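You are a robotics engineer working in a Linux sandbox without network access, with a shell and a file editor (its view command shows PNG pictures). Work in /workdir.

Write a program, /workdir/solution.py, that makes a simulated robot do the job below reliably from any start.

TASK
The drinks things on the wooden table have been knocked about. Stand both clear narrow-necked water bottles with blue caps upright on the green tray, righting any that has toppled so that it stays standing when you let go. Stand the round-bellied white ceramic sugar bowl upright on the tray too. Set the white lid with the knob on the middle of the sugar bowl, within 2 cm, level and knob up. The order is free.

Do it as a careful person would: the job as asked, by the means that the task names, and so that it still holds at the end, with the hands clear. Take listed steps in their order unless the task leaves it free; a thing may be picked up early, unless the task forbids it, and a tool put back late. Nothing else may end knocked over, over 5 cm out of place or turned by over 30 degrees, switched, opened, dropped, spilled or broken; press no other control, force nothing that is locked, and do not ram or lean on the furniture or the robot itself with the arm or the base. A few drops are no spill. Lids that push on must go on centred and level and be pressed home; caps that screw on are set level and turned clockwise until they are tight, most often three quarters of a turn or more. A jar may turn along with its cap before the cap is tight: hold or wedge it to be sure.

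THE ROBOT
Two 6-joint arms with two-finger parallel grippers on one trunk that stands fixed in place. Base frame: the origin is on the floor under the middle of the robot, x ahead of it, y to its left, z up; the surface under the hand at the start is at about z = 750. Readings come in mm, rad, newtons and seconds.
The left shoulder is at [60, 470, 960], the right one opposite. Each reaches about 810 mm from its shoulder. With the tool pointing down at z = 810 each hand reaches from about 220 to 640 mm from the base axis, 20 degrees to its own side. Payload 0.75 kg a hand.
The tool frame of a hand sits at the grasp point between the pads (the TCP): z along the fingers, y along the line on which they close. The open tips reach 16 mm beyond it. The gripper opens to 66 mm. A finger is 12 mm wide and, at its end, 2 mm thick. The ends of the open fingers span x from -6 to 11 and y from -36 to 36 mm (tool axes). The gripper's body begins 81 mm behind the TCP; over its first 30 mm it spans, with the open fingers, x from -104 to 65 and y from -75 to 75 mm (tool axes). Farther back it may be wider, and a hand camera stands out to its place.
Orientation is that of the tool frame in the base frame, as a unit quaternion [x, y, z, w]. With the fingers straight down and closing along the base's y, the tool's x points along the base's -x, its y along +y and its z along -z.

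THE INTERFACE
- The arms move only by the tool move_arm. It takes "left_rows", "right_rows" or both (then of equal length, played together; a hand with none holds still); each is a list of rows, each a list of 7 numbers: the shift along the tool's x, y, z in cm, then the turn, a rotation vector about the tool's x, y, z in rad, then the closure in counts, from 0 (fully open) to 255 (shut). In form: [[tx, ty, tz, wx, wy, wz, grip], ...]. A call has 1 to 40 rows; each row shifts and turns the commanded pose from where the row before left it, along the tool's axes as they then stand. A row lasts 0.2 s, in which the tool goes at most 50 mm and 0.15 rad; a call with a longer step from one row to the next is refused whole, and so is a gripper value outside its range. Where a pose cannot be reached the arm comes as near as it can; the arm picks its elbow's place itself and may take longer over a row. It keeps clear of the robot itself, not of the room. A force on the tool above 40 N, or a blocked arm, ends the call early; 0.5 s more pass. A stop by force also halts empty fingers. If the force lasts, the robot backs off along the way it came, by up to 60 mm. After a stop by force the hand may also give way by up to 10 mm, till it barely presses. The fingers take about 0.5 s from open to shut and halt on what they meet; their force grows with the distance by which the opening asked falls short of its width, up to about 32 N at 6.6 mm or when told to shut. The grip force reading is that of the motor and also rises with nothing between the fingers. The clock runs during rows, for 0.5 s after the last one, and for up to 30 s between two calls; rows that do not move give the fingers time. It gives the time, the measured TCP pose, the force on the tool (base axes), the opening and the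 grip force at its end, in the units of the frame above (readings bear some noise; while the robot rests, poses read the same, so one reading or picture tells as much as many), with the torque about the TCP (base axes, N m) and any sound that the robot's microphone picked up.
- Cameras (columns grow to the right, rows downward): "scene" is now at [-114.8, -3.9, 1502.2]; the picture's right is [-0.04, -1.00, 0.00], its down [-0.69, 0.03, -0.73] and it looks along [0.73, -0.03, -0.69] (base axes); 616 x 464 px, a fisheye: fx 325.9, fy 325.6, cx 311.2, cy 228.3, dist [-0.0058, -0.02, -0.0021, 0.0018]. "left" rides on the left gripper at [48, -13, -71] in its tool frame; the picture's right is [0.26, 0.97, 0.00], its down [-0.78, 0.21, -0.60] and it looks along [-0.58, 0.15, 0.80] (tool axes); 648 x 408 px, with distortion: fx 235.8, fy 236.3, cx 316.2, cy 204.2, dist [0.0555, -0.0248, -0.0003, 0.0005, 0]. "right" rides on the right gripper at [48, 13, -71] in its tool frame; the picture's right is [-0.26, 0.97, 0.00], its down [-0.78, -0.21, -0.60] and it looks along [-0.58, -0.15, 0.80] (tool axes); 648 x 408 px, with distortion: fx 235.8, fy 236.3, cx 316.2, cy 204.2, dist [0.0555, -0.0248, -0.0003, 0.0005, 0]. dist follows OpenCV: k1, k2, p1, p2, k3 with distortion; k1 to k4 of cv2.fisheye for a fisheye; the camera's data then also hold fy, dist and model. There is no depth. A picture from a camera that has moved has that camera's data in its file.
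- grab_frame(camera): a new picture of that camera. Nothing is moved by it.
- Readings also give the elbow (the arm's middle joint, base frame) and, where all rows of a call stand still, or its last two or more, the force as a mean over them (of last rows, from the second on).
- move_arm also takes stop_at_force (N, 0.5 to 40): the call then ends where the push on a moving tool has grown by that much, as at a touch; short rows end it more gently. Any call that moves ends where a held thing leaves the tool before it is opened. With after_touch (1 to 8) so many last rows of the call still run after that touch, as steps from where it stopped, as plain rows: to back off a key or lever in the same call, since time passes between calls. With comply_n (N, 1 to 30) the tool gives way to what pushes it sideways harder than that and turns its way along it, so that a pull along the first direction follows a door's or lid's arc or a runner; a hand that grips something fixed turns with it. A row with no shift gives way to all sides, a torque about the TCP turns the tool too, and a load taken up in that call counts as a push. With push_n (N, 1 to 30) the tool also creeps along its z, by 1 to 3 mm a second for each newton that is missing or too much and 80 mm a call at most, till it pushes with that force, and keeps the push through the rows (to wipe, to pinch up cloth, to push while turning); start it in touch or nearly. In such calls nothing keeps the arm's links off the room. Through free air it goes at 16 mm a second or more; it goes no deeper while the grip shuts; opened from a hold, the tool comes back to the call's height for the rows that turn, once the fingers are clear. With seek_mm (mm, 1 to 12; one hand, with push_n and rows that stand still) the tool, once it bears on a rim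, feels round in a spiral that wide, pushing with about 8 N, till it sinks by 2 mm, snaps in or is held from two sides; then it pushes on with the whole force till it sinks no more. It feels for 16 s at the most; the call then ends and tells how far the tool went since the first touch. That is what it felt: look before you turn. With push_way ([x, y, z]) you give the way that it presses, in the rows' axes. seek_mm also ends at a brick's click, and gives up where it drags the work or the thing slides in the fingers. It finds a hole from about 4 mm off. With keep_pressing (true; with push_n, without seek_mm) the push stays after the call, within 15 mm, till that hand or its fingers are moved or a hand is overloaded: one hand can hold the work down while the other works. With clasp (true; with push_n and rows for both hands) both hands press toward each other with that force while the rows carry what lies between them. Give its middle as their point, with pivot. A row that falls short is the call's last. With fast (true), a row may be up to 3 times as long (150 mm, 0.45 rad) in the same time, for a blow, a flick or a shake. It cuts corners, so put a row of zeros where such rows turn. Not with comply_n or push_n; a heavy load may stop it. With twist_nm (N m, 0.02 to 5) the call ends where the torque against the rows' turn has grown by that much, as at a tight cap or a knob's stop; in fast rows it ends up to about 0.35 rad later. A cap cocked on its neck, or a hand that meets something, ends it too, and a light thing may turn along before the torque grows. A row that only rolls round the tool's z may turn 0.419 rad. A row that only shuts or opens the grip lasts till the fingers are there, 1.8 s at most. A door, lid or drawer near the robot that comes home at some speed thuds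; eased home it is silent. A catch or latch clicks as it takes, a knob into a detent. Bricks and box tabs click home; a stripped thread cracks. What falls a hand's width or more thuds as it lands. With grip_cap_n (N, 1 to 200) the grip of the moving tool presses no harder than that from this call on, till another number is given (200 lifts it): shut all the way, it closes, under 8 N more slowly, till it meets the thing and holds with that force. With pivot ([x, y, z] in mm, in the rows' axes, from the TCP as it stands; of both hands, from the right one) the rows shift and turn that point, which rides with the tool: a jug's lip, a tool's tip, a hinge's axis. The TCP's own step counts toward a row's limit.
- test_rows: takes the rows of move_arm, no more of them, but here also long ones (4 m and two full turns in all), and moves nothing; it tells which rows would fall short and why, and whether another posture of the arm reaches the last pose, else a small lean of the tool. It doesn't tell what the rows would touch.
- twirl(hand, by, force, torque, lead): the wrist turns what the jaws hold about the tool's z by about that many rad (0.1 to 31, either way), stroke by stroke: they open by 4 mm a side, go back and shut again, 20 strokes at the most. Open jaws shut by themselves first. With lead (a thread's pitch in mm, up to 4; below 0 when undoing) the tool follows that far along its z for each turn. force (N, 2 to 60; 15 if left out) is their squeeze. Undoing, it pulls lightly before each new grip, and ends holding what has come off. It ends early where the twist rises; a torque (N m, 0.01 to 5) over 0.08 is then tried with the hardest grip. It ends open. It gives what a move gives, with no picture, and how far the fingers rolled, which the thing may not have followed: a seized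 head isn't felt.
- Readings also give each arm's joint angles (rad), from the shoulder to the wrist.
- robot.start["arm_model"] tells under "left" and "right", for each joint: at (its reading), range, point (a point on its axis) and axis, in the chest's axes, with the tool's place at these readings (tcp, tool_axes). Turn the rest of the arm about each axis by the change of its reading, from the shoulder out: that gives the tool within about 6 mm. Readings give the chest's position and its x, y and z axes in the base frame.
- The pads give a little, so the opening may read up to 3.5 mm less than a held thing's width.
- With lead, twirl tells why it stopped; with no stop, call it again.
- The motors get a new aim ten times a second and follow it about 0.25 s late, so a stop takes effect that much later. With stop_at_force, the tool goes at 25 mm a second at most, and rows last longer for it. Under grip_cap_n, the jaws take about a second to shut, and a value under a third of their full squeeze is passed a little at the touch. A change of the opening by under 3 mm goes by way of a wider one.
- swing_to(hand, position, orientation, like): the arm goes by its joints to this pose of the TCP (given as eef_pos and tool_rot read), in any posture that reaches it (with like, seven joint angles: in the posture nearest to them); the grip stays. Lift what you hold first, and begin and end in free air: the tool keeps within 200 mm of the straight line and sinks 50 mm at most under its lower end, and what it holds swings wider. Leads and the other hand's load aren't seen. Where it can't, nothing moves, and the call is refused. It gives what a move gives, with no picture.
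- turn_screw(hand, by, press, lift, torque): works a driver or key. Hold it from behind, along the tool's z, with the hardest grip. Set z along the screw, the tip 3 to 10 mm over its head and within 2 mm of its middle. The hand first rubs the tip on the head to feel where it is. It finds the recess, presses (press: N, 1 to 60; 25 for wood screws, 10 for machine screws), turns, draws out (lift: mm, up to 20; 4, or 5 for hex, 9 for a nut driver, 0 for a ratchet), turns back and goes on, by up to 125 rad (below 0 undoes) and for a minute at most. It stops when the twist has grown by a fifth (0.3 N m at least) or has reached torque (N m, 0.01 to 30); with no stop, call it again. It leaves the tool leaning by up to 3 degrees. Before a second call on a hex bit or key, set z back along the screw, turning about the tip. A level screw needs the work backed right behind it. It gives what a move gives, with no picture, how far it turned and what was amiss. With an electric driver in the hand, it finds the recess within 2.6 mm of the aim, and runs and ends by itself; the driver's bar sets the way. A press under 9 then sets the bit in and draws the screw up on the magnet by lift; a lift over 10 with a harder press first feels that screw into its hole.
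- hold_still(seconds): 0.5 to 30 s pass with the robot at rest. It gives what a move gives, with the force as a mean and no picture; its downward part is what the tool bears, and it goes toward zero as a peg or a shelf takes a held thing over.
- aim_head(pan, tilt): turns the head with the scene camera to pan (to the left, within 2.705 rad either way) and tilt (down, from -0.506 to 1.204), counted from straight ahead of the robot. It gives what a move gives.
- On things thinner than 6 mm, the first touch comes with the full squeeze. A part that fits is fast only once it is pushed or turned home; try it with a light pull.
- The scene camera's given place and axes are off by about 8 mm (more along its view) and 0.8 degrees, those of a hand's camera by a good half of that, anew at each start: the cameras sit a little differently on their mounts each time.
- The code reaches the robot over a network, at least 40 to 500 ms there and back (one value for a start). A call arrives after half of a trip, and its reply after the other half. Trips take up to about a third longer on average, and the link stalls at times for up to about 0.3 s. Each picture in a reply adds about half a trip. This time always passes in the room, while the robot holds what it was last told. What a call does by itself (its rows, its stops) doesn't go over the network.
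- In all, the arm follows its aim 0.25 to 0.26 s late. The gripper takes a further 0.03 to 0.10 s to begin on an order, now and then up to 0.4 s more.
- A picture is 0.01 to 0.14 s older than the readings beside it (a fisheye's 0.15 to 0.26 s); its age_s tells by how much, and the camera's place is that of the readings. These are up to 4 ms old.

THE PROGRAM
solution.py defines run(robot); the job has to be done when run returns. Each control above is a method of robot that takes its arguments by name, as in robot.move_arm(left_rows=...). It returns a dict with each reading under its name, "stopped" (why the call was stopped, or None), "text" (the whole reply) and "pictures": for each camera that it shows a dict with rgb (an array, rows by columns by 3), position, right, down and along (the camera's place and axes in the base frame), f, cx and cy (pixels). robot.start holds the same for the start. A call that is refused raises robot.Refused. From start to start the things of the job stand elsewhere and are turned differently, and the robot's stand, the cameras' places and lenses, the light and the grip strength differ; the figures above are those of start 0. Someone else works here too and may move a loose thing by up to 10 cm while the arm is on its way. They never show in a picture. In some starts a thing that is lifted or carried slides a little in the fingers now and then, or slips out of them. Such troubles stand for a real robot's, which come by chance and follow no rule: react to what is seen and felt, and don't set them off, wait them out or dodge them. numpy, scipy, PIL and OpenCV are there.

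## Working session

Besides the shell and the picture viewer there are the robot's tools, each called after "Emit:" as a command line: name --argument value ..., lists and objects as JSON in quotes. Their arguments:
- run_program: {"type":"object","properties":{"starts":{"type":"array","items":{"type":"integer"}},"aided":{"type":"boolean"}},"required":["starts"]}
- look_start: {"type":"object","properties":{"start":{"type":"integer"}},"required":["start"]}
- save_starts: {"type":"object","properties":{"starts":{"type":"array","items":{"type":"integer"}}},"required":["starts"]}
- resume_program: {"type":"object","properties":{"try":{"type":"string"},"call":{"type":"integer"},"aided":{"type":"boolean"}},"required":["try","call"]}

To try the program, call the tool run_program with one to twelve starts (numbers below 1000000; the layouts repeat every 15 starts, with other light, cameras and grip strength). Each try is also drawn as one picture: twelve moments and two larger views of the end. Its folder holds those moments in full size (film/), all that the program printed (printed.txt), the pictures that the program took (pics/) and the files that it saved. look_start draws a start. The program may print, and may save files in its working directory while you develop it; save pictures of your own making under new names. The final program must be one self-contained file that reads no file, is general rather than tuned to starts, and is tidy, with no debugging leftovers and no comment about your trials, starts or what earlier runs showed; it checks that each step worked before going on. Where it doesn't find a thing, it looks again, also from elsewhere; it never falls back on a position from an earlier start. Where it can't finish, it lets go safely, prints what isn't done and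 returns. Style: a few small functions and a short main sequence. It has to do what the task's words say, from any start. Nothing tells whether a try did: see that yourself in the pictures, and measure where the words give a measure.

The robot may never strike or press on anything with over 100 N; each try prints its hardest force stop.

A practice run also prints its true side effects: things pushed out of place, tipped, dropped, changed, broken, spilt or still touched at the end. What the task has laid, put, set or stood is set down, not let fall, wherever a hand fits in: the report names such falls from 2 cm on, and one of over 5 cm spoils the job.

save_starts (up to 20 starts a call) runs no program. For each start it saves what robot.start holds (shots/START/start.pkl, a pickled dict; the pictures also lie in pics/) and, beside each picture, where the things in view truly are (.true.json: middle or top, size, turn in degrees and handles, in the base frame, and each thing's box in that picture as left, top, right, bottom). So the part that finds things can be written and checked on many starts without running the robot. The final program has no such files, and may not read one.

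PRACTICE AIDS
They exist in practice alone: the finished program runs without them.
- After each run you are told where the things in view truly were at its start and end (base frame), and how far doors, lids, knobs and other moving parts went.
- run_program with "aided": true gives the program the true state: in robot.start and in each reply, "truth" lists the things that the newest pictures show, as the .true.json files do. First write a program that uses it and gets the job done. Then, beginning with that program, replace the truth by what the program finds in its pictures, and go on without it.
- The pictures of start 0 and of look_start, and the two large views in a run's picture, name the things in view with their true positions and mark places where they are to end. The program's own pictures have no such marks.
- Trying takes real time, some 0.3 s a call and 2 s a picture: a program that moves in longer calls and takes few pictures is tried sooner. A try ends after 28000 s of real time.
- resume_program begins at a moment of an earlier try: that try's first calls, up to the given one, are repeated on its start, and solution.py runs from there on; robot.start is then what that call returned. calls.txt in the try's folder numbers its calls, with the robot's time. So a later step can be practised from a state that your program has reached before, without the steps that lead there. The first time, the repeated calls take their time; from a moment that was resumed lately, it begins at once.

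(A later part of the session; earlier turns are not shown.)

```bash
cd /workdir; cat src/h_plan.py
```

```text
# ---------------------------------------------------------------- planning

STANDOFF, CLEARANCE = 90.0, 17.0
LIFTING_REACH = 630.0  # from farther off the shoulder hardly lifts a full bottle
WRIST = np.vstack([grid([30, 68], [-30, 30], [-64]).reshape(-1, 3),
                   grid(np.linspace(-104, 65, 5), np.linspace(-75, 75, 5), [-81, -120]).reshape(-1, 3),
                   grid([-50, 0, 50], [-50, 0, 50], [-165, -210, -250]).reshape(-1, 3)])


@dataclass
class Pinch:
    """How a kind of thing is held."""
    height: float  # of the pinched part over the thing's origin
    point: tuple  # where that part lies in the tool's frame
    opening: float  # of the fingers on the way in and out
    widths: tuple  # between which the fingers halt on it
    pitches: tuple  # to be tried in this order

    @property
    def hand(self):
        """Points on the open hand, in the tool's frame."""
        finger = FINGER + [0, self.opening / 2, 0]
        return np.vstack([finger, finger * [1, -1, 1], WRIST])


PINCHES = {
    "bowl": Pinch(BOWL_HEIGHT - 14, (4, 0, 4), 36, (1, 14), (0.52, 0.35, 0.7, 0.9)),
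    "lid": Pinch(KNOB, (4, 0, 9), 50, (8, 26), (0.49, 0.58, 0.4, 0.7)),
    "bottle": Pinch(-1.5, (4, 0, 2), 58, (20, 36), (1.05, 0.8, 1.3, 1.55, 0.6, 0.25, 0, 0.5)),
}
WALL_RADIUS, WALL_LEAN = 38.5, 0.22


@dataclass(frozen=True)
class Grasp:
    arm: Arm
    pitch: float
    side: int  # which of the bowl's walls is pinched; 0 for other things

    def pose(self, thing):
        pinch, (x, y, _) = PINCHES[thing.kind], thing.at - SHOULDERS[self.arm.hand]
        axis = thing.axis @ turn(UP * np.arctan2(y, x)) @ turn([0, np.pi - self.pitch, 0])
        roll = np.arctan2(-axis[1], -axis[0]) + np.arcsin(self.side * WALL_LEAN / (np.hypot(*axis[:2]) + 1e-9))
        roll = np.clip(roll, -2.9, 2.9)
        axis = axis @ turn(UP * roll)
        origin = pinch.point - pinch.height * axis - self.side * WALL_RADIUS * unit([0, 1, 0] - axis[1] * axis)
        return pose_for(self.arm.hand, origin, thing.at, self.pitch, roll)

    def held(self, thing):
        """The thing in the tool's frame."""
        return thing.within(np.linalg.inv(chain(self.arm.hand, joints(self.pose(thing)))))


def depth(hand, poses, points, heights):
    """How far the deepest of these tool points lies under the heights, in each pose."""
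    points = apply(chain(hand, joints(poses)), points)
    return (heights[cells(points)] + TABLE - points[..., 2]).max(-1)


def accessible(hand, kind, poses, heights):
    """Whether the open hand gets into these poses and out again; a straight wrist can't be steered there."""
    way = np.array([backed(poses, distance) for distance in np.linspace(0, STANDOFF, 4)])
    bent = abs(joints(way)[..., 4]) > 0.08
    return (reachable(way) & bent & (depth(hand, way, PINCHES[kind].hand, heights) < -3)).all(0)


def upright_poses(hand, held, places):
    """The poses in which a held thing stands upright on these places."""
    x, y, z = held.axis
    return pose_for(hand, held.foot, places, np.arccos(-z), np.arctan2(y, -x))


def laden(held):
    """Points on the hand and on its load, in the tool's frame."""
    return np.vstack([held.body.reshape(-1, 3), PINCHES[held.kind].hand])


def swing(hand, held, start, places):
    """The paths that raise a lying bottle while its foot slides over the table to these places."""
    foot, end = held.within(chain(hand, joints(start))).foot, upright_poses(hand, held, places[0])
    steps = zip(np.linspace(foot + 0 * places, places, 31), np.linspace(start, end, 31))
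    paths = np.stack([pose_for(hand, held.foot, feet, *pose[3:]) for feet, pose in steps], 1)
    return lifted(paths, TABLE - apply(chain(hand, joints(paths)), held.body[0])[..., 2].min(-1))


def goal_places(scene, thing, server):
    """The places where a thing may end, and their worth: apart from other things and the rim, near the arm."""
    if thing.kind == "lid":
        return scene.bowl.at[None] + UP * LID_SEAT, np.zeros(1)
    places = table_grid(TRAY_FLOOR)[::2, ::2]
    places = places[scene.inset(places) > 70]
    gaps = [distances(places, other.at) for other in scene.things if other is not thing]
    room = np.min([np.full(len(places), 135), *gaps], 0) + np.minimum(scene.inset(places), 90)
    out_of_the_way = 0.25 * distances(places, thing.at) * (thing.kind == "bottle")
    return places, room + out_of_the_way - 0.4 * distances(places, SHOULDERS[server])


def righting_grasps(arm, thing):
    """The grasps in which a thing can be held upright."""
    sides = (1, -1) if thing.kind == "bowl" else (0,)
    every = [Grasp(arm, pitch, side) for pitch in PINCHES[thing.kind].pitches for side in sides]
    return [grasp for grasp in every if thing.kind != "bottle" or -0.85 < grasp.held(thing).axis[2] < 0.3]


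def free_grasps(arm, thing, heights):
    """The grasps with which an arm can take a thing from where it is."""
    for grasp in righting_grasps(arm, thing):
        pose = grasp.pose(thing)
        if (thing.kind != "bottle" or pose[1] < LIFTING_REACH) and accessible(arm.hand, thing.kind, pose, heights):
            yield grasp


def takeable(arm, kind, places, heights):
    """Whether an arm could get its hand round a thing that stood on each of these places."""
    sample = Thing(kind, frame(origin=SHOULDERS[arm.hand] + [400, 0, -100]))
    return np.any([accessible(arm.hand, kind, upright_poses(arm.hand, grasp.held(sample), places), heights)
                   for grasp in righting_grasps(arm, sample)], 0)


def relay_places(thing, server, heights):
    """Free places from which the serving arm can take a thing, and their worth."""
    places = (table_grid(0) + heights[..., None] * UP)[::2, ::2]
    room = 5 * ndimage.distance_transform_edt(heights <= TRAY_FLOOR)[::2, ::2]
    reach, way = distances(places, SHOULDERS[server.hand]), distances(places, thing.foot)
    good = (room > 40) & (reach > 300) & ((reach < LIFTING_REACH - 25) | (places[..., 2] > TABLE))
    cramped = np.zeros_like(good)
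    cramped[good] = ~takeable(server, thing.kind, places[good], heights)
    cramped = ndimage.binary_dilation(cramped, iterations=2)
    if thing.upright:
        good &= ~cramped & (way > 40)
    return places[good], (np.minimum(room, 75) - 0.1 * reach - 0.1 * way - 20 * cramped)[good]


def rate_places(grasp, thing, places, heights):
    """What it costs to stand a thing on each place with this grasp; infinite where that can't be done."""
    hand, held = grasp.arm.hand, grasp.held(thing)
    poses, costs = upright_poses(hand, held, places), np.zeros(len(places))
    free = (depth(hand, poses, held.body.reshape(-1, 3), heights) < 1) | (places[:, 2] > TABLE + TRAY_RIM)
    good = free & accessible(hand, thing.kind, poses, heights)
    if not thing.upright and good.any():
        paths = swing(hand, held, grasp.pose(thing), places[good])[:, 2::2]
        costs[good] = np.where(reachable(paths), 3 * depth(hand, paths, laden(held), heights), np.inf).mean(1)
    return np.where(good, costs, np.inf)


def plan(scene, arms, thing, heights, failed):
    """A grasp and a place for a thing, or None. A grasp that has failed is shunned, and not tried a third time.

    The arm nearer to the tray serves it. What it can't reach, or what lies, is first stood where it can."""
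    server, helper = sorted(arms, key=lambda arm: distances(scene.tray.at, SHOULDERS[arm.hand]))
    goals, relays = goal_places(scene, thing, server.hand), relay_places(thing, server, heights)
    for arm, (places, worth) in ((server, goals if thing.upright else relays), (helper, relays)):
        options = []
        for rank, grasp in enumerate(free_grasps(arm, thing, heights)):
            if (failures := failed.count(grasp)) < 2:
                values = worth - rate_places(grasp, thing, places, heights) - 8 * rank - 12 * failures
                options += [(value, grasp, place) for value, place in zip(values, places) if value > -np.inf]
        if options:
            return max(options, key=lambda option: option[0])[1:]
    return None


def route(places, costs, start, goal):
    """The cheapest way between two points over a grid of places, smoothed."""
    first, last = (np.unravel_index(distances(places, point).argmin(), costs.shape) for point in (start, goal))
    moves = np.array([(i, j) for i in (-1, 0, 1) for j in (-1, 0, 1) if i or j])
    totals = np.full(costs.shape, np.inf)
    totals[last] = 0
    for _ in range(sum(costs.shape)):
        options = np.array([np.roll(totals, -move, (0, 1)) + costs * np.hypot(*move) for move in moves])
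        totals = np.minimum(totals, options.min(0))
    way = [first]
    while way[-1] != last:
        way.append(tuple((way[-1] + moves[options[:, way[-1][0], way[-1][1]].argmin()]) % costs.shape))
    smooth = ndimage.gaussian_filter1d([places[cell] for cell in way], 1.5, axis=0, mode="nearest")
    return np.vstack([[*start[:2], TABLE], smooth[1:-1], [*goal[:2], TABLE]])


def ramped(lifts):
    """Heights along a path that are no lower than these, with ramps to and from each step."""
    return ndimage.grey_dilation(lifts, structure=-6.0 * np.maximum(abs(np.arange(-12, 13)) - 1, 0))


def low_path(arm, held, place, heights):
    """The way to a place that keeps an upright load nearest to the table."""
    places, points, start = table_grid(0)[::2, ::2], laden(held), held.within(arm.tool).foot
    poses = upright_poses(arm.hand, held, places)
    depths = np.array([depth(arm.hand, row, points, heights) for row in poses])
    risks = (depths / TRAY_RIM) ** 2 + 100 * ~reachable(lifted(poses, CLEARANCE))
    way = route(places, 1 + risks + ndimage.gaussian_filter(risks, 1.2), start, place)
    path = upright_poses(arm.hand, held, way)
    lifts = np.where(distances(way, start) > 25, depth(arm.hand, path, points, heights), heights[cells(start)])
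    print("  path: lift", lifts.max().round(), "unreachable", (~reachable(path)).sum(), "n", len(path))  #DBG
    return lifted(path, ramped(lifts) + CLEARANCE)
```

```bash
cd /workdir; cat src/i_handle.py src/j_main.py
```

```text
# ---------------------------------------------------------------- handling

def sight(arm, thing, radius):
    """The thing as the hand's camera sees it, within this radius of where it is expected."""
    found = find_near(arm.look(), thing, radius)
    print("  see", thing.kind, found and f"{found.at - thing.at} {found.score:.2f} {found.axis * 57}", "err", arm.error.round(1))  #DBG
    if found is None:
        raise Trouble(f"the {thing.kind} is not where it was")
    return found


def check_hold(arm, thing):
    least, most = PINCHES[thing.kind].widths
    if not least < arm.opening < most:
        raise Trouble(f"the {thing.kind} is not in the {arm.hand} hand")


def pick(grasp, thing):
    """Home in on a thing by the hand's camera and take it; returns it in the tool's frame."""
    arm = grasp.arm
    arm.set_fingers(PINCHES[thing.kind].opening)
    arm.travel(backed(grasp.pose(thing), STANDOFF))
    for distance, radius in ((STANDOFF, 25), (40, 10), (0, 5)):
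        arm.move(backed(grasp.pose(thing), distance), speed=15)
        arm.settle()
        thing = sight(arm, thing, radius)
    arm.move(grasp.pose(thing))
    arm.settle()
    arm.trail, arm.sag = [], 0.0
    arm.set_fingers(0)
    print("  gripped", arm.opening, "err", arm.error.round(1))  #DBG
    check_hold(arm, thing)
    return grasp.held(thing)


def bowl_sag(view, bowl, pinch):
    """How much lower the held bowl hangs than it should: as it slides in the fingers, it also droops."""
    china = np.where((view.layers["wood"] < 0.06) & (view.layers["green"] < 15), 1, -1) * view.layers["clear"]
    points, hinge = apply(bowl.pose, SHAPES["bowl"]) - pinch, unit(np.cross(UP, bowl.at - pinch))
    options = [(points - slide * UP) @ turn(0.012 * slide * hinge).T for slide in range(0, 30, 2)]
    seen = max(options, key=lambda option: china[view.covered(pinch + option)].sum())
    return points[:, 2].min() - seen[:, 2].min()


def carry(arm, held, path):
    """Follow a path piece by piece, watching the load and making up for its sag."""
    arm.move(path[0], speed=10)
    arm.settle(within=4)
    for piece in [path[:1], *np.array_split(path[1:], (len(path) + 1) // 3)]:
        arm.follow(lifted(piece, arm.sag))
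        check_hold(arm, held)
        if held.kind == "bowl":
            arm.sag = bowl_sag(arm.look(), held.within(arm.tool), arm.tool[:3, 3])
        print("    carry", arm.opening, arm.error.round(1), "F", arm.force, "D", stretch(arm.pose)[0].round(), "sag", round(arm.sag))  #DBG


def pivoted(view, held, tool):
    """A held bottle as the view shows it, for it may have pivoted between the pads."""
    turns = turn(np.outer(np.radians(np.arange(-40, 41)), [0, 1, 0])) @ held.pose[:3, :3]
    contrast = label_contrast(view, held.within(tool).at, turns[:, :, 2] @ tool[:3, :3].T)
    print("  pivot", contrast.argmax() - 40, contrast.max().round(), contrast[40].round())  #DBG
    return replace(held, pose=frame(turns[contrast.argmax()], held.at)) if contrast.max() > 40 else held


def right_up(head, arm, held, place, heights):
    """Raise a lying bottle on its foot till it hangs upright over a place; returns it as it is held then."""
    path = swing(arm.hand, held, arm.pose, place[None])[0]
    lifts = depth(arm.hand, path, held.body[0], np.minimum(heights, TRAY_RIM))
    carry(arm, held, lifted(path, ramped(lifts) + 4))
    for _ in range(3):
        arm.move(lifted(upright_poses(arm.hand, held, place), CLEARANCE), speed=10)
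        seen = pivoted(head.look(), held, arm.tool)
        if seen.axis @ held.axis > np.cos(0.1):
            return held
        held = seen
    raise Trouble("the bottle does not hang upright")


def check_tray(view, tray):
    found = find_tray(view)
    print("  tray", found and f"{found.at - tray.at} {found.score:.2f}", fit(view, tray, ON_TABLE).score)  #DBG
    if found and distances(found.at, tray.at) > 20 and found.score > fit(view, tray, ON_TABLE).score:
        raise Trouble("the tray is not where it was")


def aim_lid(arm, held, bowl, heights):
    """Bring the lid beside the bowl, where the camera sees both, then over it; returns the pose that seats it."""
    outward = unit((bowl.at - SHOULDERS[arm.hand]) * [1, 1, 0])
    sides = bowl.at + UP * (LID_SEAT + 25) - 20 * outward + np.outer([-103, 103], np.cross(UP, outward))
    poses = upright_poses(arm.hand, held, sides)
    lifts = np.maximum(depth(arm.hand, poses, laden(held), heights) + CLEARANCE, 0)
    side = (distances(sides, arm.tool[:3, 3]) + 20 * lifts).argmin()
    carry(arm, held, low_path(arm, held, sides[side], heights))
    arm.move(lifted(poses[side], lifts[side]), speed=15)
    arm.settle(within=3)
    view = arm.look()
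    lid = fit(view, held.within(arm.tool), [3, 3, 3, 0.08, 0.08, 0])
    view.hide(lid.body.reshape(-1, 3))
    bowl = find_near(view, bowl, 25)
    print("  lid in hand", (lid.at - held.within(arm.tool).at).round(1), lid.axis * 57, round(lid.score, 2), "bowl", bowl and f"{bowl.at} {bowl.score:.2f}")  #DBG
    if bowl is None:
        raise Trouble("the bowl is not where it was")
    seat = upright_poses(arm.hand, lid.within(np.linalg.inv(arm.tool)), bowl.at + UP * LID_SEAT)
    arm.move(lifted(seat, 22 + lifts[side]), speed=15)
    return seat


def set_down(arm):
    """Lower the hand till what it holds bears on something, and take the pressure off."""
    lags = []
    while arm.holding and arm.pose[2] > TABLE and arm.push < 17 and (len(lags) < 4 or lags[-1] - lags[-4] < 9):
        arm.steer(lifted(arm.pose, -4)[None])
        lags.append(arm.error[2])
    print("    down", np.array(lags), arm.error)  #DBG
    arm.steer(arm.reached[None])


def let_go(arm, opening):
    """Open the fingers gently."""
    arm.set_fingers(max(arm.opening - 2, 0))
    arm.set_fingers(min(arm.opening + 12, OPEN), rows=3)
    arm.set_fingers(opening)
    print("    released", arm.error)  #DBG


def lower_to(arm, pose):
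    arm.move(lifted(pose, 14 + arm.sag), speed=10)
    arm.settle()
    set_down(arm)


def leave(arm, held):
    check_hold(arm, held)
    let_go(arm, PINCHES[held.kind].opening)
    arm.move(backed(lifted(arm.pose, 3), STANDOFF), speed=12)


def put_lid_on(arm, held, scene, heights):
    """Seat the lid: try it at the points of a spiral till it sinks lower than it would stand on the rim."""
    seat = aim_lid(arm, held, scene.bowl, heights)
    on_rim = seat[2] + 8.5
    for n in [*range(12), *range(4)]:
        radius, angle = 2.3 * np.sqrt(n), 2.4 * n
        lower_to(arm, seat + [radius * np.sin(angle) / seat[1], radius * np.cos(angle) - 0.5, -1.5, 0, 0])
        print("    over seat", (arm.pose[2] - seat[2]).round(1))  #DBG
        on_rim = max(on_rim, arm.pose[2])
        if arm.pose[2] < on_rim - 4:
            break
    else:
        raise Trouble("the lid does not go into the bowl")
    leave(arm, held)
    if sight(arm, Thing("lid", frame(origin=scene.bowl.at + UP * LID_SEAT)), 25).axis[2] < np.cos(0.09):
        raise Trouble("the lid does not lie level")


def move_thing(head, scene, thing, heights, grasp, place):
    """Pick a thing up, bring it upright to its place and set it down there."""
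    arm = grasp.arm
    print(f"move {thing.kind} {arm.hand} pitch {grasp.pitch} side {grasp.side} to {place.round()}")  #DBG
    held = pick(grasp, thing)
    if place[2] > TABLE + TRAY_RIM:
        return put_lid_on(arm, held, scene, heights)
    if thing.upright:
        carry(arm, held, low_path(arm, held, place, heights))
    else:
        held = right_up(head, arm, held, place, heights)
    check_tray(head.look(), scene.tray)
    lower_to(arm, upright_poses(arm.hand, held, place))
    leave(arm, held)


def withdraw(arm):
    """Take back what the hand still holds, let go of it, and park."""
    if arm.holding:
        with suppress(Trouble):
            arm.follow(lifted(np.array([arm.pose, *arm.trail[::-1]]), arm.sag))
        with suppress(Trouble):
            set_down(arm)
    with suppress(Trouble):
        if arm.grip == 255:
            let_go(arm, min(arm.opening + 30, OPEN))
        arm.travel(PARKED)
        arm.set_fingers(OPEN)


# ---------------------------------------------------------------- the job

ROUNDS = 24


def undone(scene, failed):
    """The things that are not in their places yet, in the order to take them in."""
    things = [scene.bowl] if scene.bowl and not scene.on_tray(scene.bowl) else []
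    if scene.lid and (failed["lid"] or not scene.bowl or distances(scene.lid.at, scene.bowl.at) > 20):
        things.append(scene.lid)
    bottles = [bottle for bottle in scene.bottles if not scene.on_tray(bottle)]
    return things + sorted(bottles, key=lambda bottle: not bottle.upright)


def next_move(scene, arms, failed):
    """The first thing that can be moved, with the heights round it, a grasp and a place; or None."""
    for thing in undone(scene, failed) if scene.tray else ():
        if thing is not scene.lid or (scene.bowl and scene.on_tray(scene.bowl)):
            for heights in (scene.heights(thing, clutter) for clutter in CLUTTER):
                if found := plan(scene, arms, thing, heights, failed[thing.kind]):
                    return thing, heights, *found
    return None


def tidy_table(head, arms):
    """Move one thing after the other, with a new survey after each; returns what is not done."""
    failed = {kind: [] for kind in PINCHES}  # the grasps that have failed since a move of that kind worked
    scene = survey(head, arms)
    for _ in range(ROUNDS):
        if not (move := next_move(scene, arms, failed)):
            break
        thing, _, grasp, _ = move
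        try:
            move_thing(head, scene, *move)
            failed[thing.kind].clear()
        except Trouble as trouble:
            print(f"Trying again: {trouble}")
            failed[thing.kind].append(grasp)
        withdraw(grasp.arm)
        scene = survey(head, arms, [other for other in (scene.tray, *scene.things) if other is not thing])
    return ([f"{name} was not found" for name in scene.missing]
            + [f"the {thing.kind} at {thing.at.round()} is not in its place" for thing in undone(scene, failed)])


def run(robot):
    head, arms = Head(robot), [Arm(robot, "left"), Arm(robot, "right")]
    try:
        calibrate(head, arms)
        faults = tidy_table(head, arms)
    except Trouble as trouble:
        faults = [trouble]
    for fault in faults:
        print(f"Not done: {fault}")
```

```bash
cd /workdir; cat src/g_scene.py src/d_find.py; cat dev/t_plan2.py; cat dev/hook.py; cat dev/load.py
```

```text
# ---------------------------------------------------------------- the table

MARGIN = np.hypot(*grid(range(-2, 3), range(-2, 3)).T) < 2.3  # the cells within about 10 mm of a cell
DECK_EDGE, DECK, GAP = 187.0, 45.0, 10.0  # the robot's deck stands over the table; the gap before it is shunned
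CLUTTER = (120.0, 55.0)  # its height is not known: keep above the first if there is a way, else above the second


def cells(points):
    """The cells of the table's grid under these points."""
    i = np.clip(np.round((points[..., 0] - TABLE_X[0]) / 5).astype(int), 0, len(TABLE_X) - 1)
    return i, np.clip(np.round((points[..., 1] - TABLE_Y[0]) / 5).astype(int), 0, len(TABLE_Y) - 1)


class Scene:
    """What is where on the table."""

    def __init__(self, view, wood):
        self.view, self.wood = view, wood
        self.tray, self.bowl, self.lid, self.bottles = None, None, None, []
        self.add(view)

    def add(self, view):
        """Take from a view what is not known yet."""
        self.tray = self.tray or find_tray(view)
        bowl, lid = find_china(view)
        if self.bowl is None and bowl:
            self.bowl, self.lid = bowl, best(filter(None, (self.lid, lid)))
        self.lid = self.lid or lid
        for bottle in find_bottles(view):
            if len(self.bottles) < 2 and not any(explains(view, known, bottle.at) for known in self.bottles):
                self.bottles.append(bottle)

    def recall(self, things):
        """Take these things to be where they were, if they have stayed hidden."""
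        for thing in things:
            if thing.kind != "bottle":
                setattr(self, thing.kind, getattr(self, thing.kind) or thing)
            elif len(self.bottles) < 2 and all(distances(thing.at, found.at) > 30 for found in self.bottles):
                self.bottles.append(thing)

    def perch(self):
        """A bowl or lid that seems to lie in the tray's rim leans on it."""
        for thing in filter(None, (self.bowl, self.lid) if self.tray else ()):
            if -15 < self.inset(thing.at) < 50:
                thing.at[2] = max(thing.at[2], TABLE + TRAY_RIM / 2)

    @property
    def things(self):
        return [thing for thing in (self.bowl, self.lid, *self.bottles) if thing]

    @property
    def missing(self):
        found = {"the tray": self.tray, "the bowl": self.bowl, "the lid": self.lid, "a bottle": self.bottles[1:]}
        return [name for name in found if not found[name]]

    def inset(self, places):
        """How far inside the tray's outer edge these places lie."""
        return (TRAY_HALF - abs((places - self.tray.at) @ self.tray.pose[:3, :2])).min(-1)

    def on_tray(self, thing):
        return self.tray is not None and thing.upright and self.inset(thing.at) > 55

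    def heights(self, without, clutter_height):
        """The height over the table of all but one thing, widened by a margin.

        What is neither wood, tray nor a thing of the job is clutter."""
        view, places = View(self.view.picture), table_grid(0)
        view.pose = self.view.pose
        for points in [thing.body.reshape(-1, 3) for thing in self.things] + [apply(self.tray.pose, SHAPES["tray"])]:
            view.hide(points)
        table = hull_mask(places.shape[:2], np.argwhere(bare_wood(view))) & (places[..., 0] > 195)
        seen = ndimage.binary_erosion(table & (view.read("clear", view.project(places)) > 0.99))
        clutter = ndimage.binary_opening(seen & ~bare_wood(view) & ~self.wood, iterations=2)
        heights = np.select([table, places[..., 0] < DECK_EDGE, places[..., 0] < 280], [0, DECK, GAP], clutter_height)
        heights = np.where(ndimage.binary_dilation(clutter), clutter_height, heights)
        heights = np.where(self.inset(places) > 30, TRAY_FLOOR, np.where(self.inset(places) > 0, TRAY_RIM, heights))
        for body in (thing.body for thing in self.things if thing is not without):
            for piece in np.concatenate([body[:-1], body[1:]], 1):
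                under = hull_mask(heights.shape, np.stack(cells(piece), -1))
                heights = np.maximum(heights, under * (piece[:, 2].max() - TABLE))
        return ndimage.maximum_filter(heights, footprint=MARGIN)


def survey(head, arms, unmoved=()):
    """Look the table over, and look again from elsewhere while something is missing."""
    scene = Scene(head.look(), head.wood)
    for arm in arms[::-1]:
        for pose in VIEWPOINTS[arm.hand]:
            if scene.missing:
                print("  missing", scene.missing)  #DBG
                arm.travel(np.array(pose))
                scene.add(arm.look())
        arm.travel(PARKED)
    scene.recall(unmoved)
    scene.perch()
    print("survey", *[f"{t.kind}{t.at.round().astype(int).tolist()}{t.score:.2f}" for t in [scene.tray] + scene.things if t])  #DBG
    return scene


# ---------------------------------------------------------------- finding

ON_TABLE = np.array([10, 10, 0, 0, 0, 0.0])
TABLE_X, TABLE_Y = np.arange(100, 1000, 5.0), np.arange(-650, 650, 5.0)


def table_grid(height):
    return grid(TABLE_X, TABLE_Y, [TABLE + height])[:, :, 0]


def bare_wood(view):
    """The cells of the table's grid where this view shows wood."""
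    pixels = view.project(table_grid(0))
    return ndimage.binary_opening(view.read("wood", pixels) * view.read("clear", pixels) > 0.06)


def best(things, least=0.0):
    return max((thing for thing in things if thing.score > least), key=lambda thing: thing.score, default=None)


def find_near(view, thing, radius):
    """The thing as this view shows it within about `radius` of where it is expected, or None."""
    steps, lift, tilt = np.arange(-radius, radius + 1, 5), radius / 4, 0.15 if thing.kind == "lid" else 0.02
    places = likely_places(view, thing.kind, thing.at + grid(steps, steps, [-lift, 0, lift]), 3)
    guesses = [thing] + [replace(thing, pose=frame(thing.pose[:3, :3], place)) for place in places]
    return best([fit(view, guess, [10, 10, lift, tilt, tilt, 0.05]) for guess in guesses], 0.55)


def find_tray(view):
    green = view.read("green", view.project(table_grid(TRAY_RIM / 2))) > 15
    green = ndimage.binary_opening(green, iterations=3)
    patches, count = ndimage.label(ndimage.binary_dilation(green, iterations=8))
    if not count:
        return None
    largest = np.argwhere(green & (patches == np.bincount(patches[green]).argmax()))
    (i, j), sides, degrees = cv2.minAreaRect(largest.astype(np.float32))
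    yaw = np.radians(degrees + 90 * (sides[0] < sides[1]))
    guess = Thing("tray", frame(turn(UP * yaw), [TABLE_X[0] + 5 * i, TABLE_Y[0] + 5 * j, TABLE]))
    return best([fit(view, guess, [20, 20, 0, 0, 0, 0.1], 20)], 0.3)


def hollowness(view, at, height):
    """How much darker a white thing is inside a circle at this height than on that circle."""
    inside, edge = (view.read("white", view.project(at + ring(radius, height))) for radius in (24, 35))
    return 1 - np.percentile(inside, 30) / np.percentile(edge, 70)


def rate_china(view, kind, place):
    """The bowl or the lid near this place, with a score; unlike heaped things they have wood or tray round them."""
    thing = fit(view, Thing(kind, frame(origin=place)), ON_TABLE)
    edge = apply(thing.pose, outline(view, SHAPES[kind], thing.pose)[0])
    around = view.project(edge + 12 * unit(edge - edge.mean(0)))
    green, wood, clear = (view.read(layer, around) for layer in ("green", "wood", "clear"))
    glare = 0.4 if view.picture["model"] == "fisheye" else 0  # the head may see the wood shine white
    ground = np.select([green > 15, (wood > 0.06) | (clear < 0.5)], [1.3, 1], glare)
    return replace(thing, score=thing.score * ground.mean())


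def find_china(view):
    """The bowl and the lid; a lid that covers the bowl is found on it."""
    bowls, lids = ([rate_china(view, kind, place) for place in likely_places(view, kind, table_grid(0), 6)]
                   for kind in ("bowl", "lid"))
    bowl = best(bowls, 0.55)
    if bowl and hollowness(view, bowl.at, BOWL_HEIGHT) < 0.27:
        return bowl, Thing("lid", frame(origin=bowl.at + UP * LID_SEAT), np.inf)
    return bowl, best([lid for lid in lids if hollowness(view, lid.at, 12) < 0.25], 0.55)


def rate_bottle(view, place, turns):
    """The bottle with its cap near this place and the best of these turns, with a score."""
    bottle = Thing("bottle", frame(turns[0], place))
    for _ in range(2):
        contrast = label_contrast(view, bottle.at, turns[:, :, 2])
        bottle = fit(view, Thing("bottle", frame(turns[contrast.argmax()], bottle.at)), ON_TABLE)
    blue = np.median(view.read("blue", view.project(apply(bottle.pose, ring(8, -3)))))
    beside = np.percentile(view.read("white", view.project(bottle.at + ring(25, 0))), 85)
    rating = contrast.max() / 25 if bottle.upright else min(contrast.max() / 80, (80 / beside) ** 2)
    return replace(bottle, score=bottle.score * np.clip(blue / 40, 0, 1) * np.clip(rating, 0, 1))


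def find_bottles(view):
    """Up to two bottles: a blue cap, with a label below it or beside it."""
    headings = np.array([lying(heading) for heading in np.radians(range(0, 360, 2))])
    found = [rate_bottle(view, place, turns)
             for height, turns in ((CAP_HEIGHT, np.eye(3)[None]), (BOTTLE_RADIUS, headings))
             for place in likely_places(view, "bottle", table_grid(height), 8)]
    bottles = []
    while len(bottles) < 2 and (bottle := best(found, 0.3)):
        bottles.append(bottle)
        found = [other for other in found if not explains(view, bottle, other.at)]
    return bottles


def explains(view, bottle, point):
    """Whether a point appears on this bottle's cap or label."""
    parts = unit(bottle.at - np.c_[[0, *LABEL, np.mean(LABEL)]] * bottle.axis - view.pose[:3, 3])
    angles = np.linalg.norm(np.cross(parts, unit(point - view.pose[:3, 3])), axis=1)
    return (angles * np.linalg.norm(bottle.at - view.pose[:3, 3]) < [18, 32, 32, 32]).any()


from load import *
run=sys.argv[1]
log,view=logview(run);rb=Fake();rb.start=log[0];A=[Arm(rb,h) for h in SHOULDERS]
P=[h for r in log[1:] for h in r['pictures']]
n=[i for i,h in enumerate(P) if h=='scene'][int(sys.argv[2])]
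sc=Scene(view(n),np.any([bare_wood(view(k)) for k in range(1,7)],0));print([(t.kind,t.at.round(),round(t.score,2)) for t in [sc.tray]+sc.things])
for k in range(8):
    t0=time.time();m=next_move(sc,A,{k:[] for k in PINCHES})
    if not m: break
    print('plan',round(time.time()-t0,1),m[0].kind,m[2].arm.hand,m[2].pitch,m[2].side,m[3])
    m[0].pose=frame(origin=m[3]+UP*CAP_HEIGHT*(m[0].kind=='bottle'))


_run = run
SPOIL, EARLY = [], []
def run(robot):
    import pickle, traceback
    np.set_printoptions(precision=1, suppress=True, linewidth=200)
    log = [robot.start]
    class Rec:
        start = robot.start; Refused = robot.Refused
        def probe(s, arm, held):
            if 'truth' not in robot.start: return
            r = s.grab_frame(camera='scene'); r['probe'] = (arm.hand, arm.tool, held.pose, HEAD[0].error); arm.look()
        def spoil(s, bowl):
            return replace(bowl, pose=frame(origin=bowl.at + SPOIL.pop(0))) if SPOIL else bowl
        def early(s): return EARLY.pop(0) if EARLY else False
        def __getattr__(s, name):
            def call(**kw):
                r = getattr(robot, name)(**kw); r['call'] = (name, kw); log.append(r); return r
            return call
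    views, HEAD = [], []
    hinit = Head.__init__
    def hspy(s, r): hinit(s, r); HEAD.append(s)
    Head.__init__ = hspy
    init = View.__init__
    def slim(keep):
        for i, v in enumerate(views[:max(len(views) - keep, 0)]):
            if isinstance(v, View) and (len(views) > 20 or not keep): views[i] = (v.picture, v.pose, v.layers['clear'] > .5)
    def spy(s, picture): init(s, picture); views.append(s); slim(6)
    View.__init__ = spy
    import sys; real = sys.stdout; sys.stdout = open('out.txt', 'w', buffering=1)
    try: _run(Rec())
    except Exception: traceback.print_exc(file=sys.stdout)
    finally:
        sys.stdout.close(); sys.stdout = real
        T = open('out.txt').read().splitlines(); print('moves', [l.split()[1][:4] + l.split()[2][0] for l in T if l.startswith('move')], *[l[:90] for l in T if l[:1].isupper()], sep='|')
        slim(0); V = views
        pickle.dump((log, V), open('log.pkl', 'wb'))
import sys,pickle,glob,time,warnings; sys.path.insert(0,'/workdir/dev'); warnings.simplefilter('ignore')
from main import *
from mont import mont
np.set_printoptions(precision=1,suppress=True,linewidth=200)
class Fake:
    def grab_frame(s,camera): return s.next
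def load(f):
    log=pickle.load(open(f,'rb'));rb=Fake();rb.start=log[0]
    arms={h:Arm(rb,h) for h in SHOULDERS};shots=[]
    for r in log[1:]:
        if 'left_eef_pos' in r:
            for a in arms.values(): a.note(r)
        for h in r['pictures']:
            if h=='scene': ov=View(r['pictures'][h]);truth=r['truth']
            else: rb.next=r;shots.append((arms[h],arms[h].angles,arms[h].snap()))
    for a in arms.values():
        S=[s for s in shots if s[0] is a]
        a.mount=find_mount([s[2] for s in S],np.linalg.inv(chain(a.hand,S[0][1]))@S[0][2].pose)
        for _,q,v in S: a.place_view(v,q)
    things=[find_tray(ov),*find_china(ov),*find_bottles(ov)]
    adjust(ov,things,shots)
    return ov,shots,arms,truth
def logview(run):
    log,V=pickle.load(open(f'/workdir/runs/{run}/log.pkl','rb'))
    P=[p for r in log[1:] for p in r['pictures'].values()]
    def view(n):
        pic,pose,clear=[v for v in V if v[0] is P[n]][0];v=View(pic);v.pose=pose;v.layers['clear']=clear.astype(np.float32);return v
    return log,view
def draw(v,things,scale=1,reach=None):
    im=v.picture['rgb'][...,::-1].copy();im[...,2][v.layers['clear']==0]+=40;im=cv2.resize(im,None,fx=scale,fy=scale)
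    for t in things:
        for p in v.project(apply(t.pose,outline(v,SHAPES[t.kind],t.pose)[0])): cv2.circle(im,tuple(((p+.5)*scale-.5).round().astype(int)),1,(0,0,255),-1)
        if reach:
            for p in trace_thing(v,t,reach).pixels: cv2.circle(im,tuple(((p+.5)*scale-.5).round().astype(int)),1,(0,255,0),-1)
    return im
```

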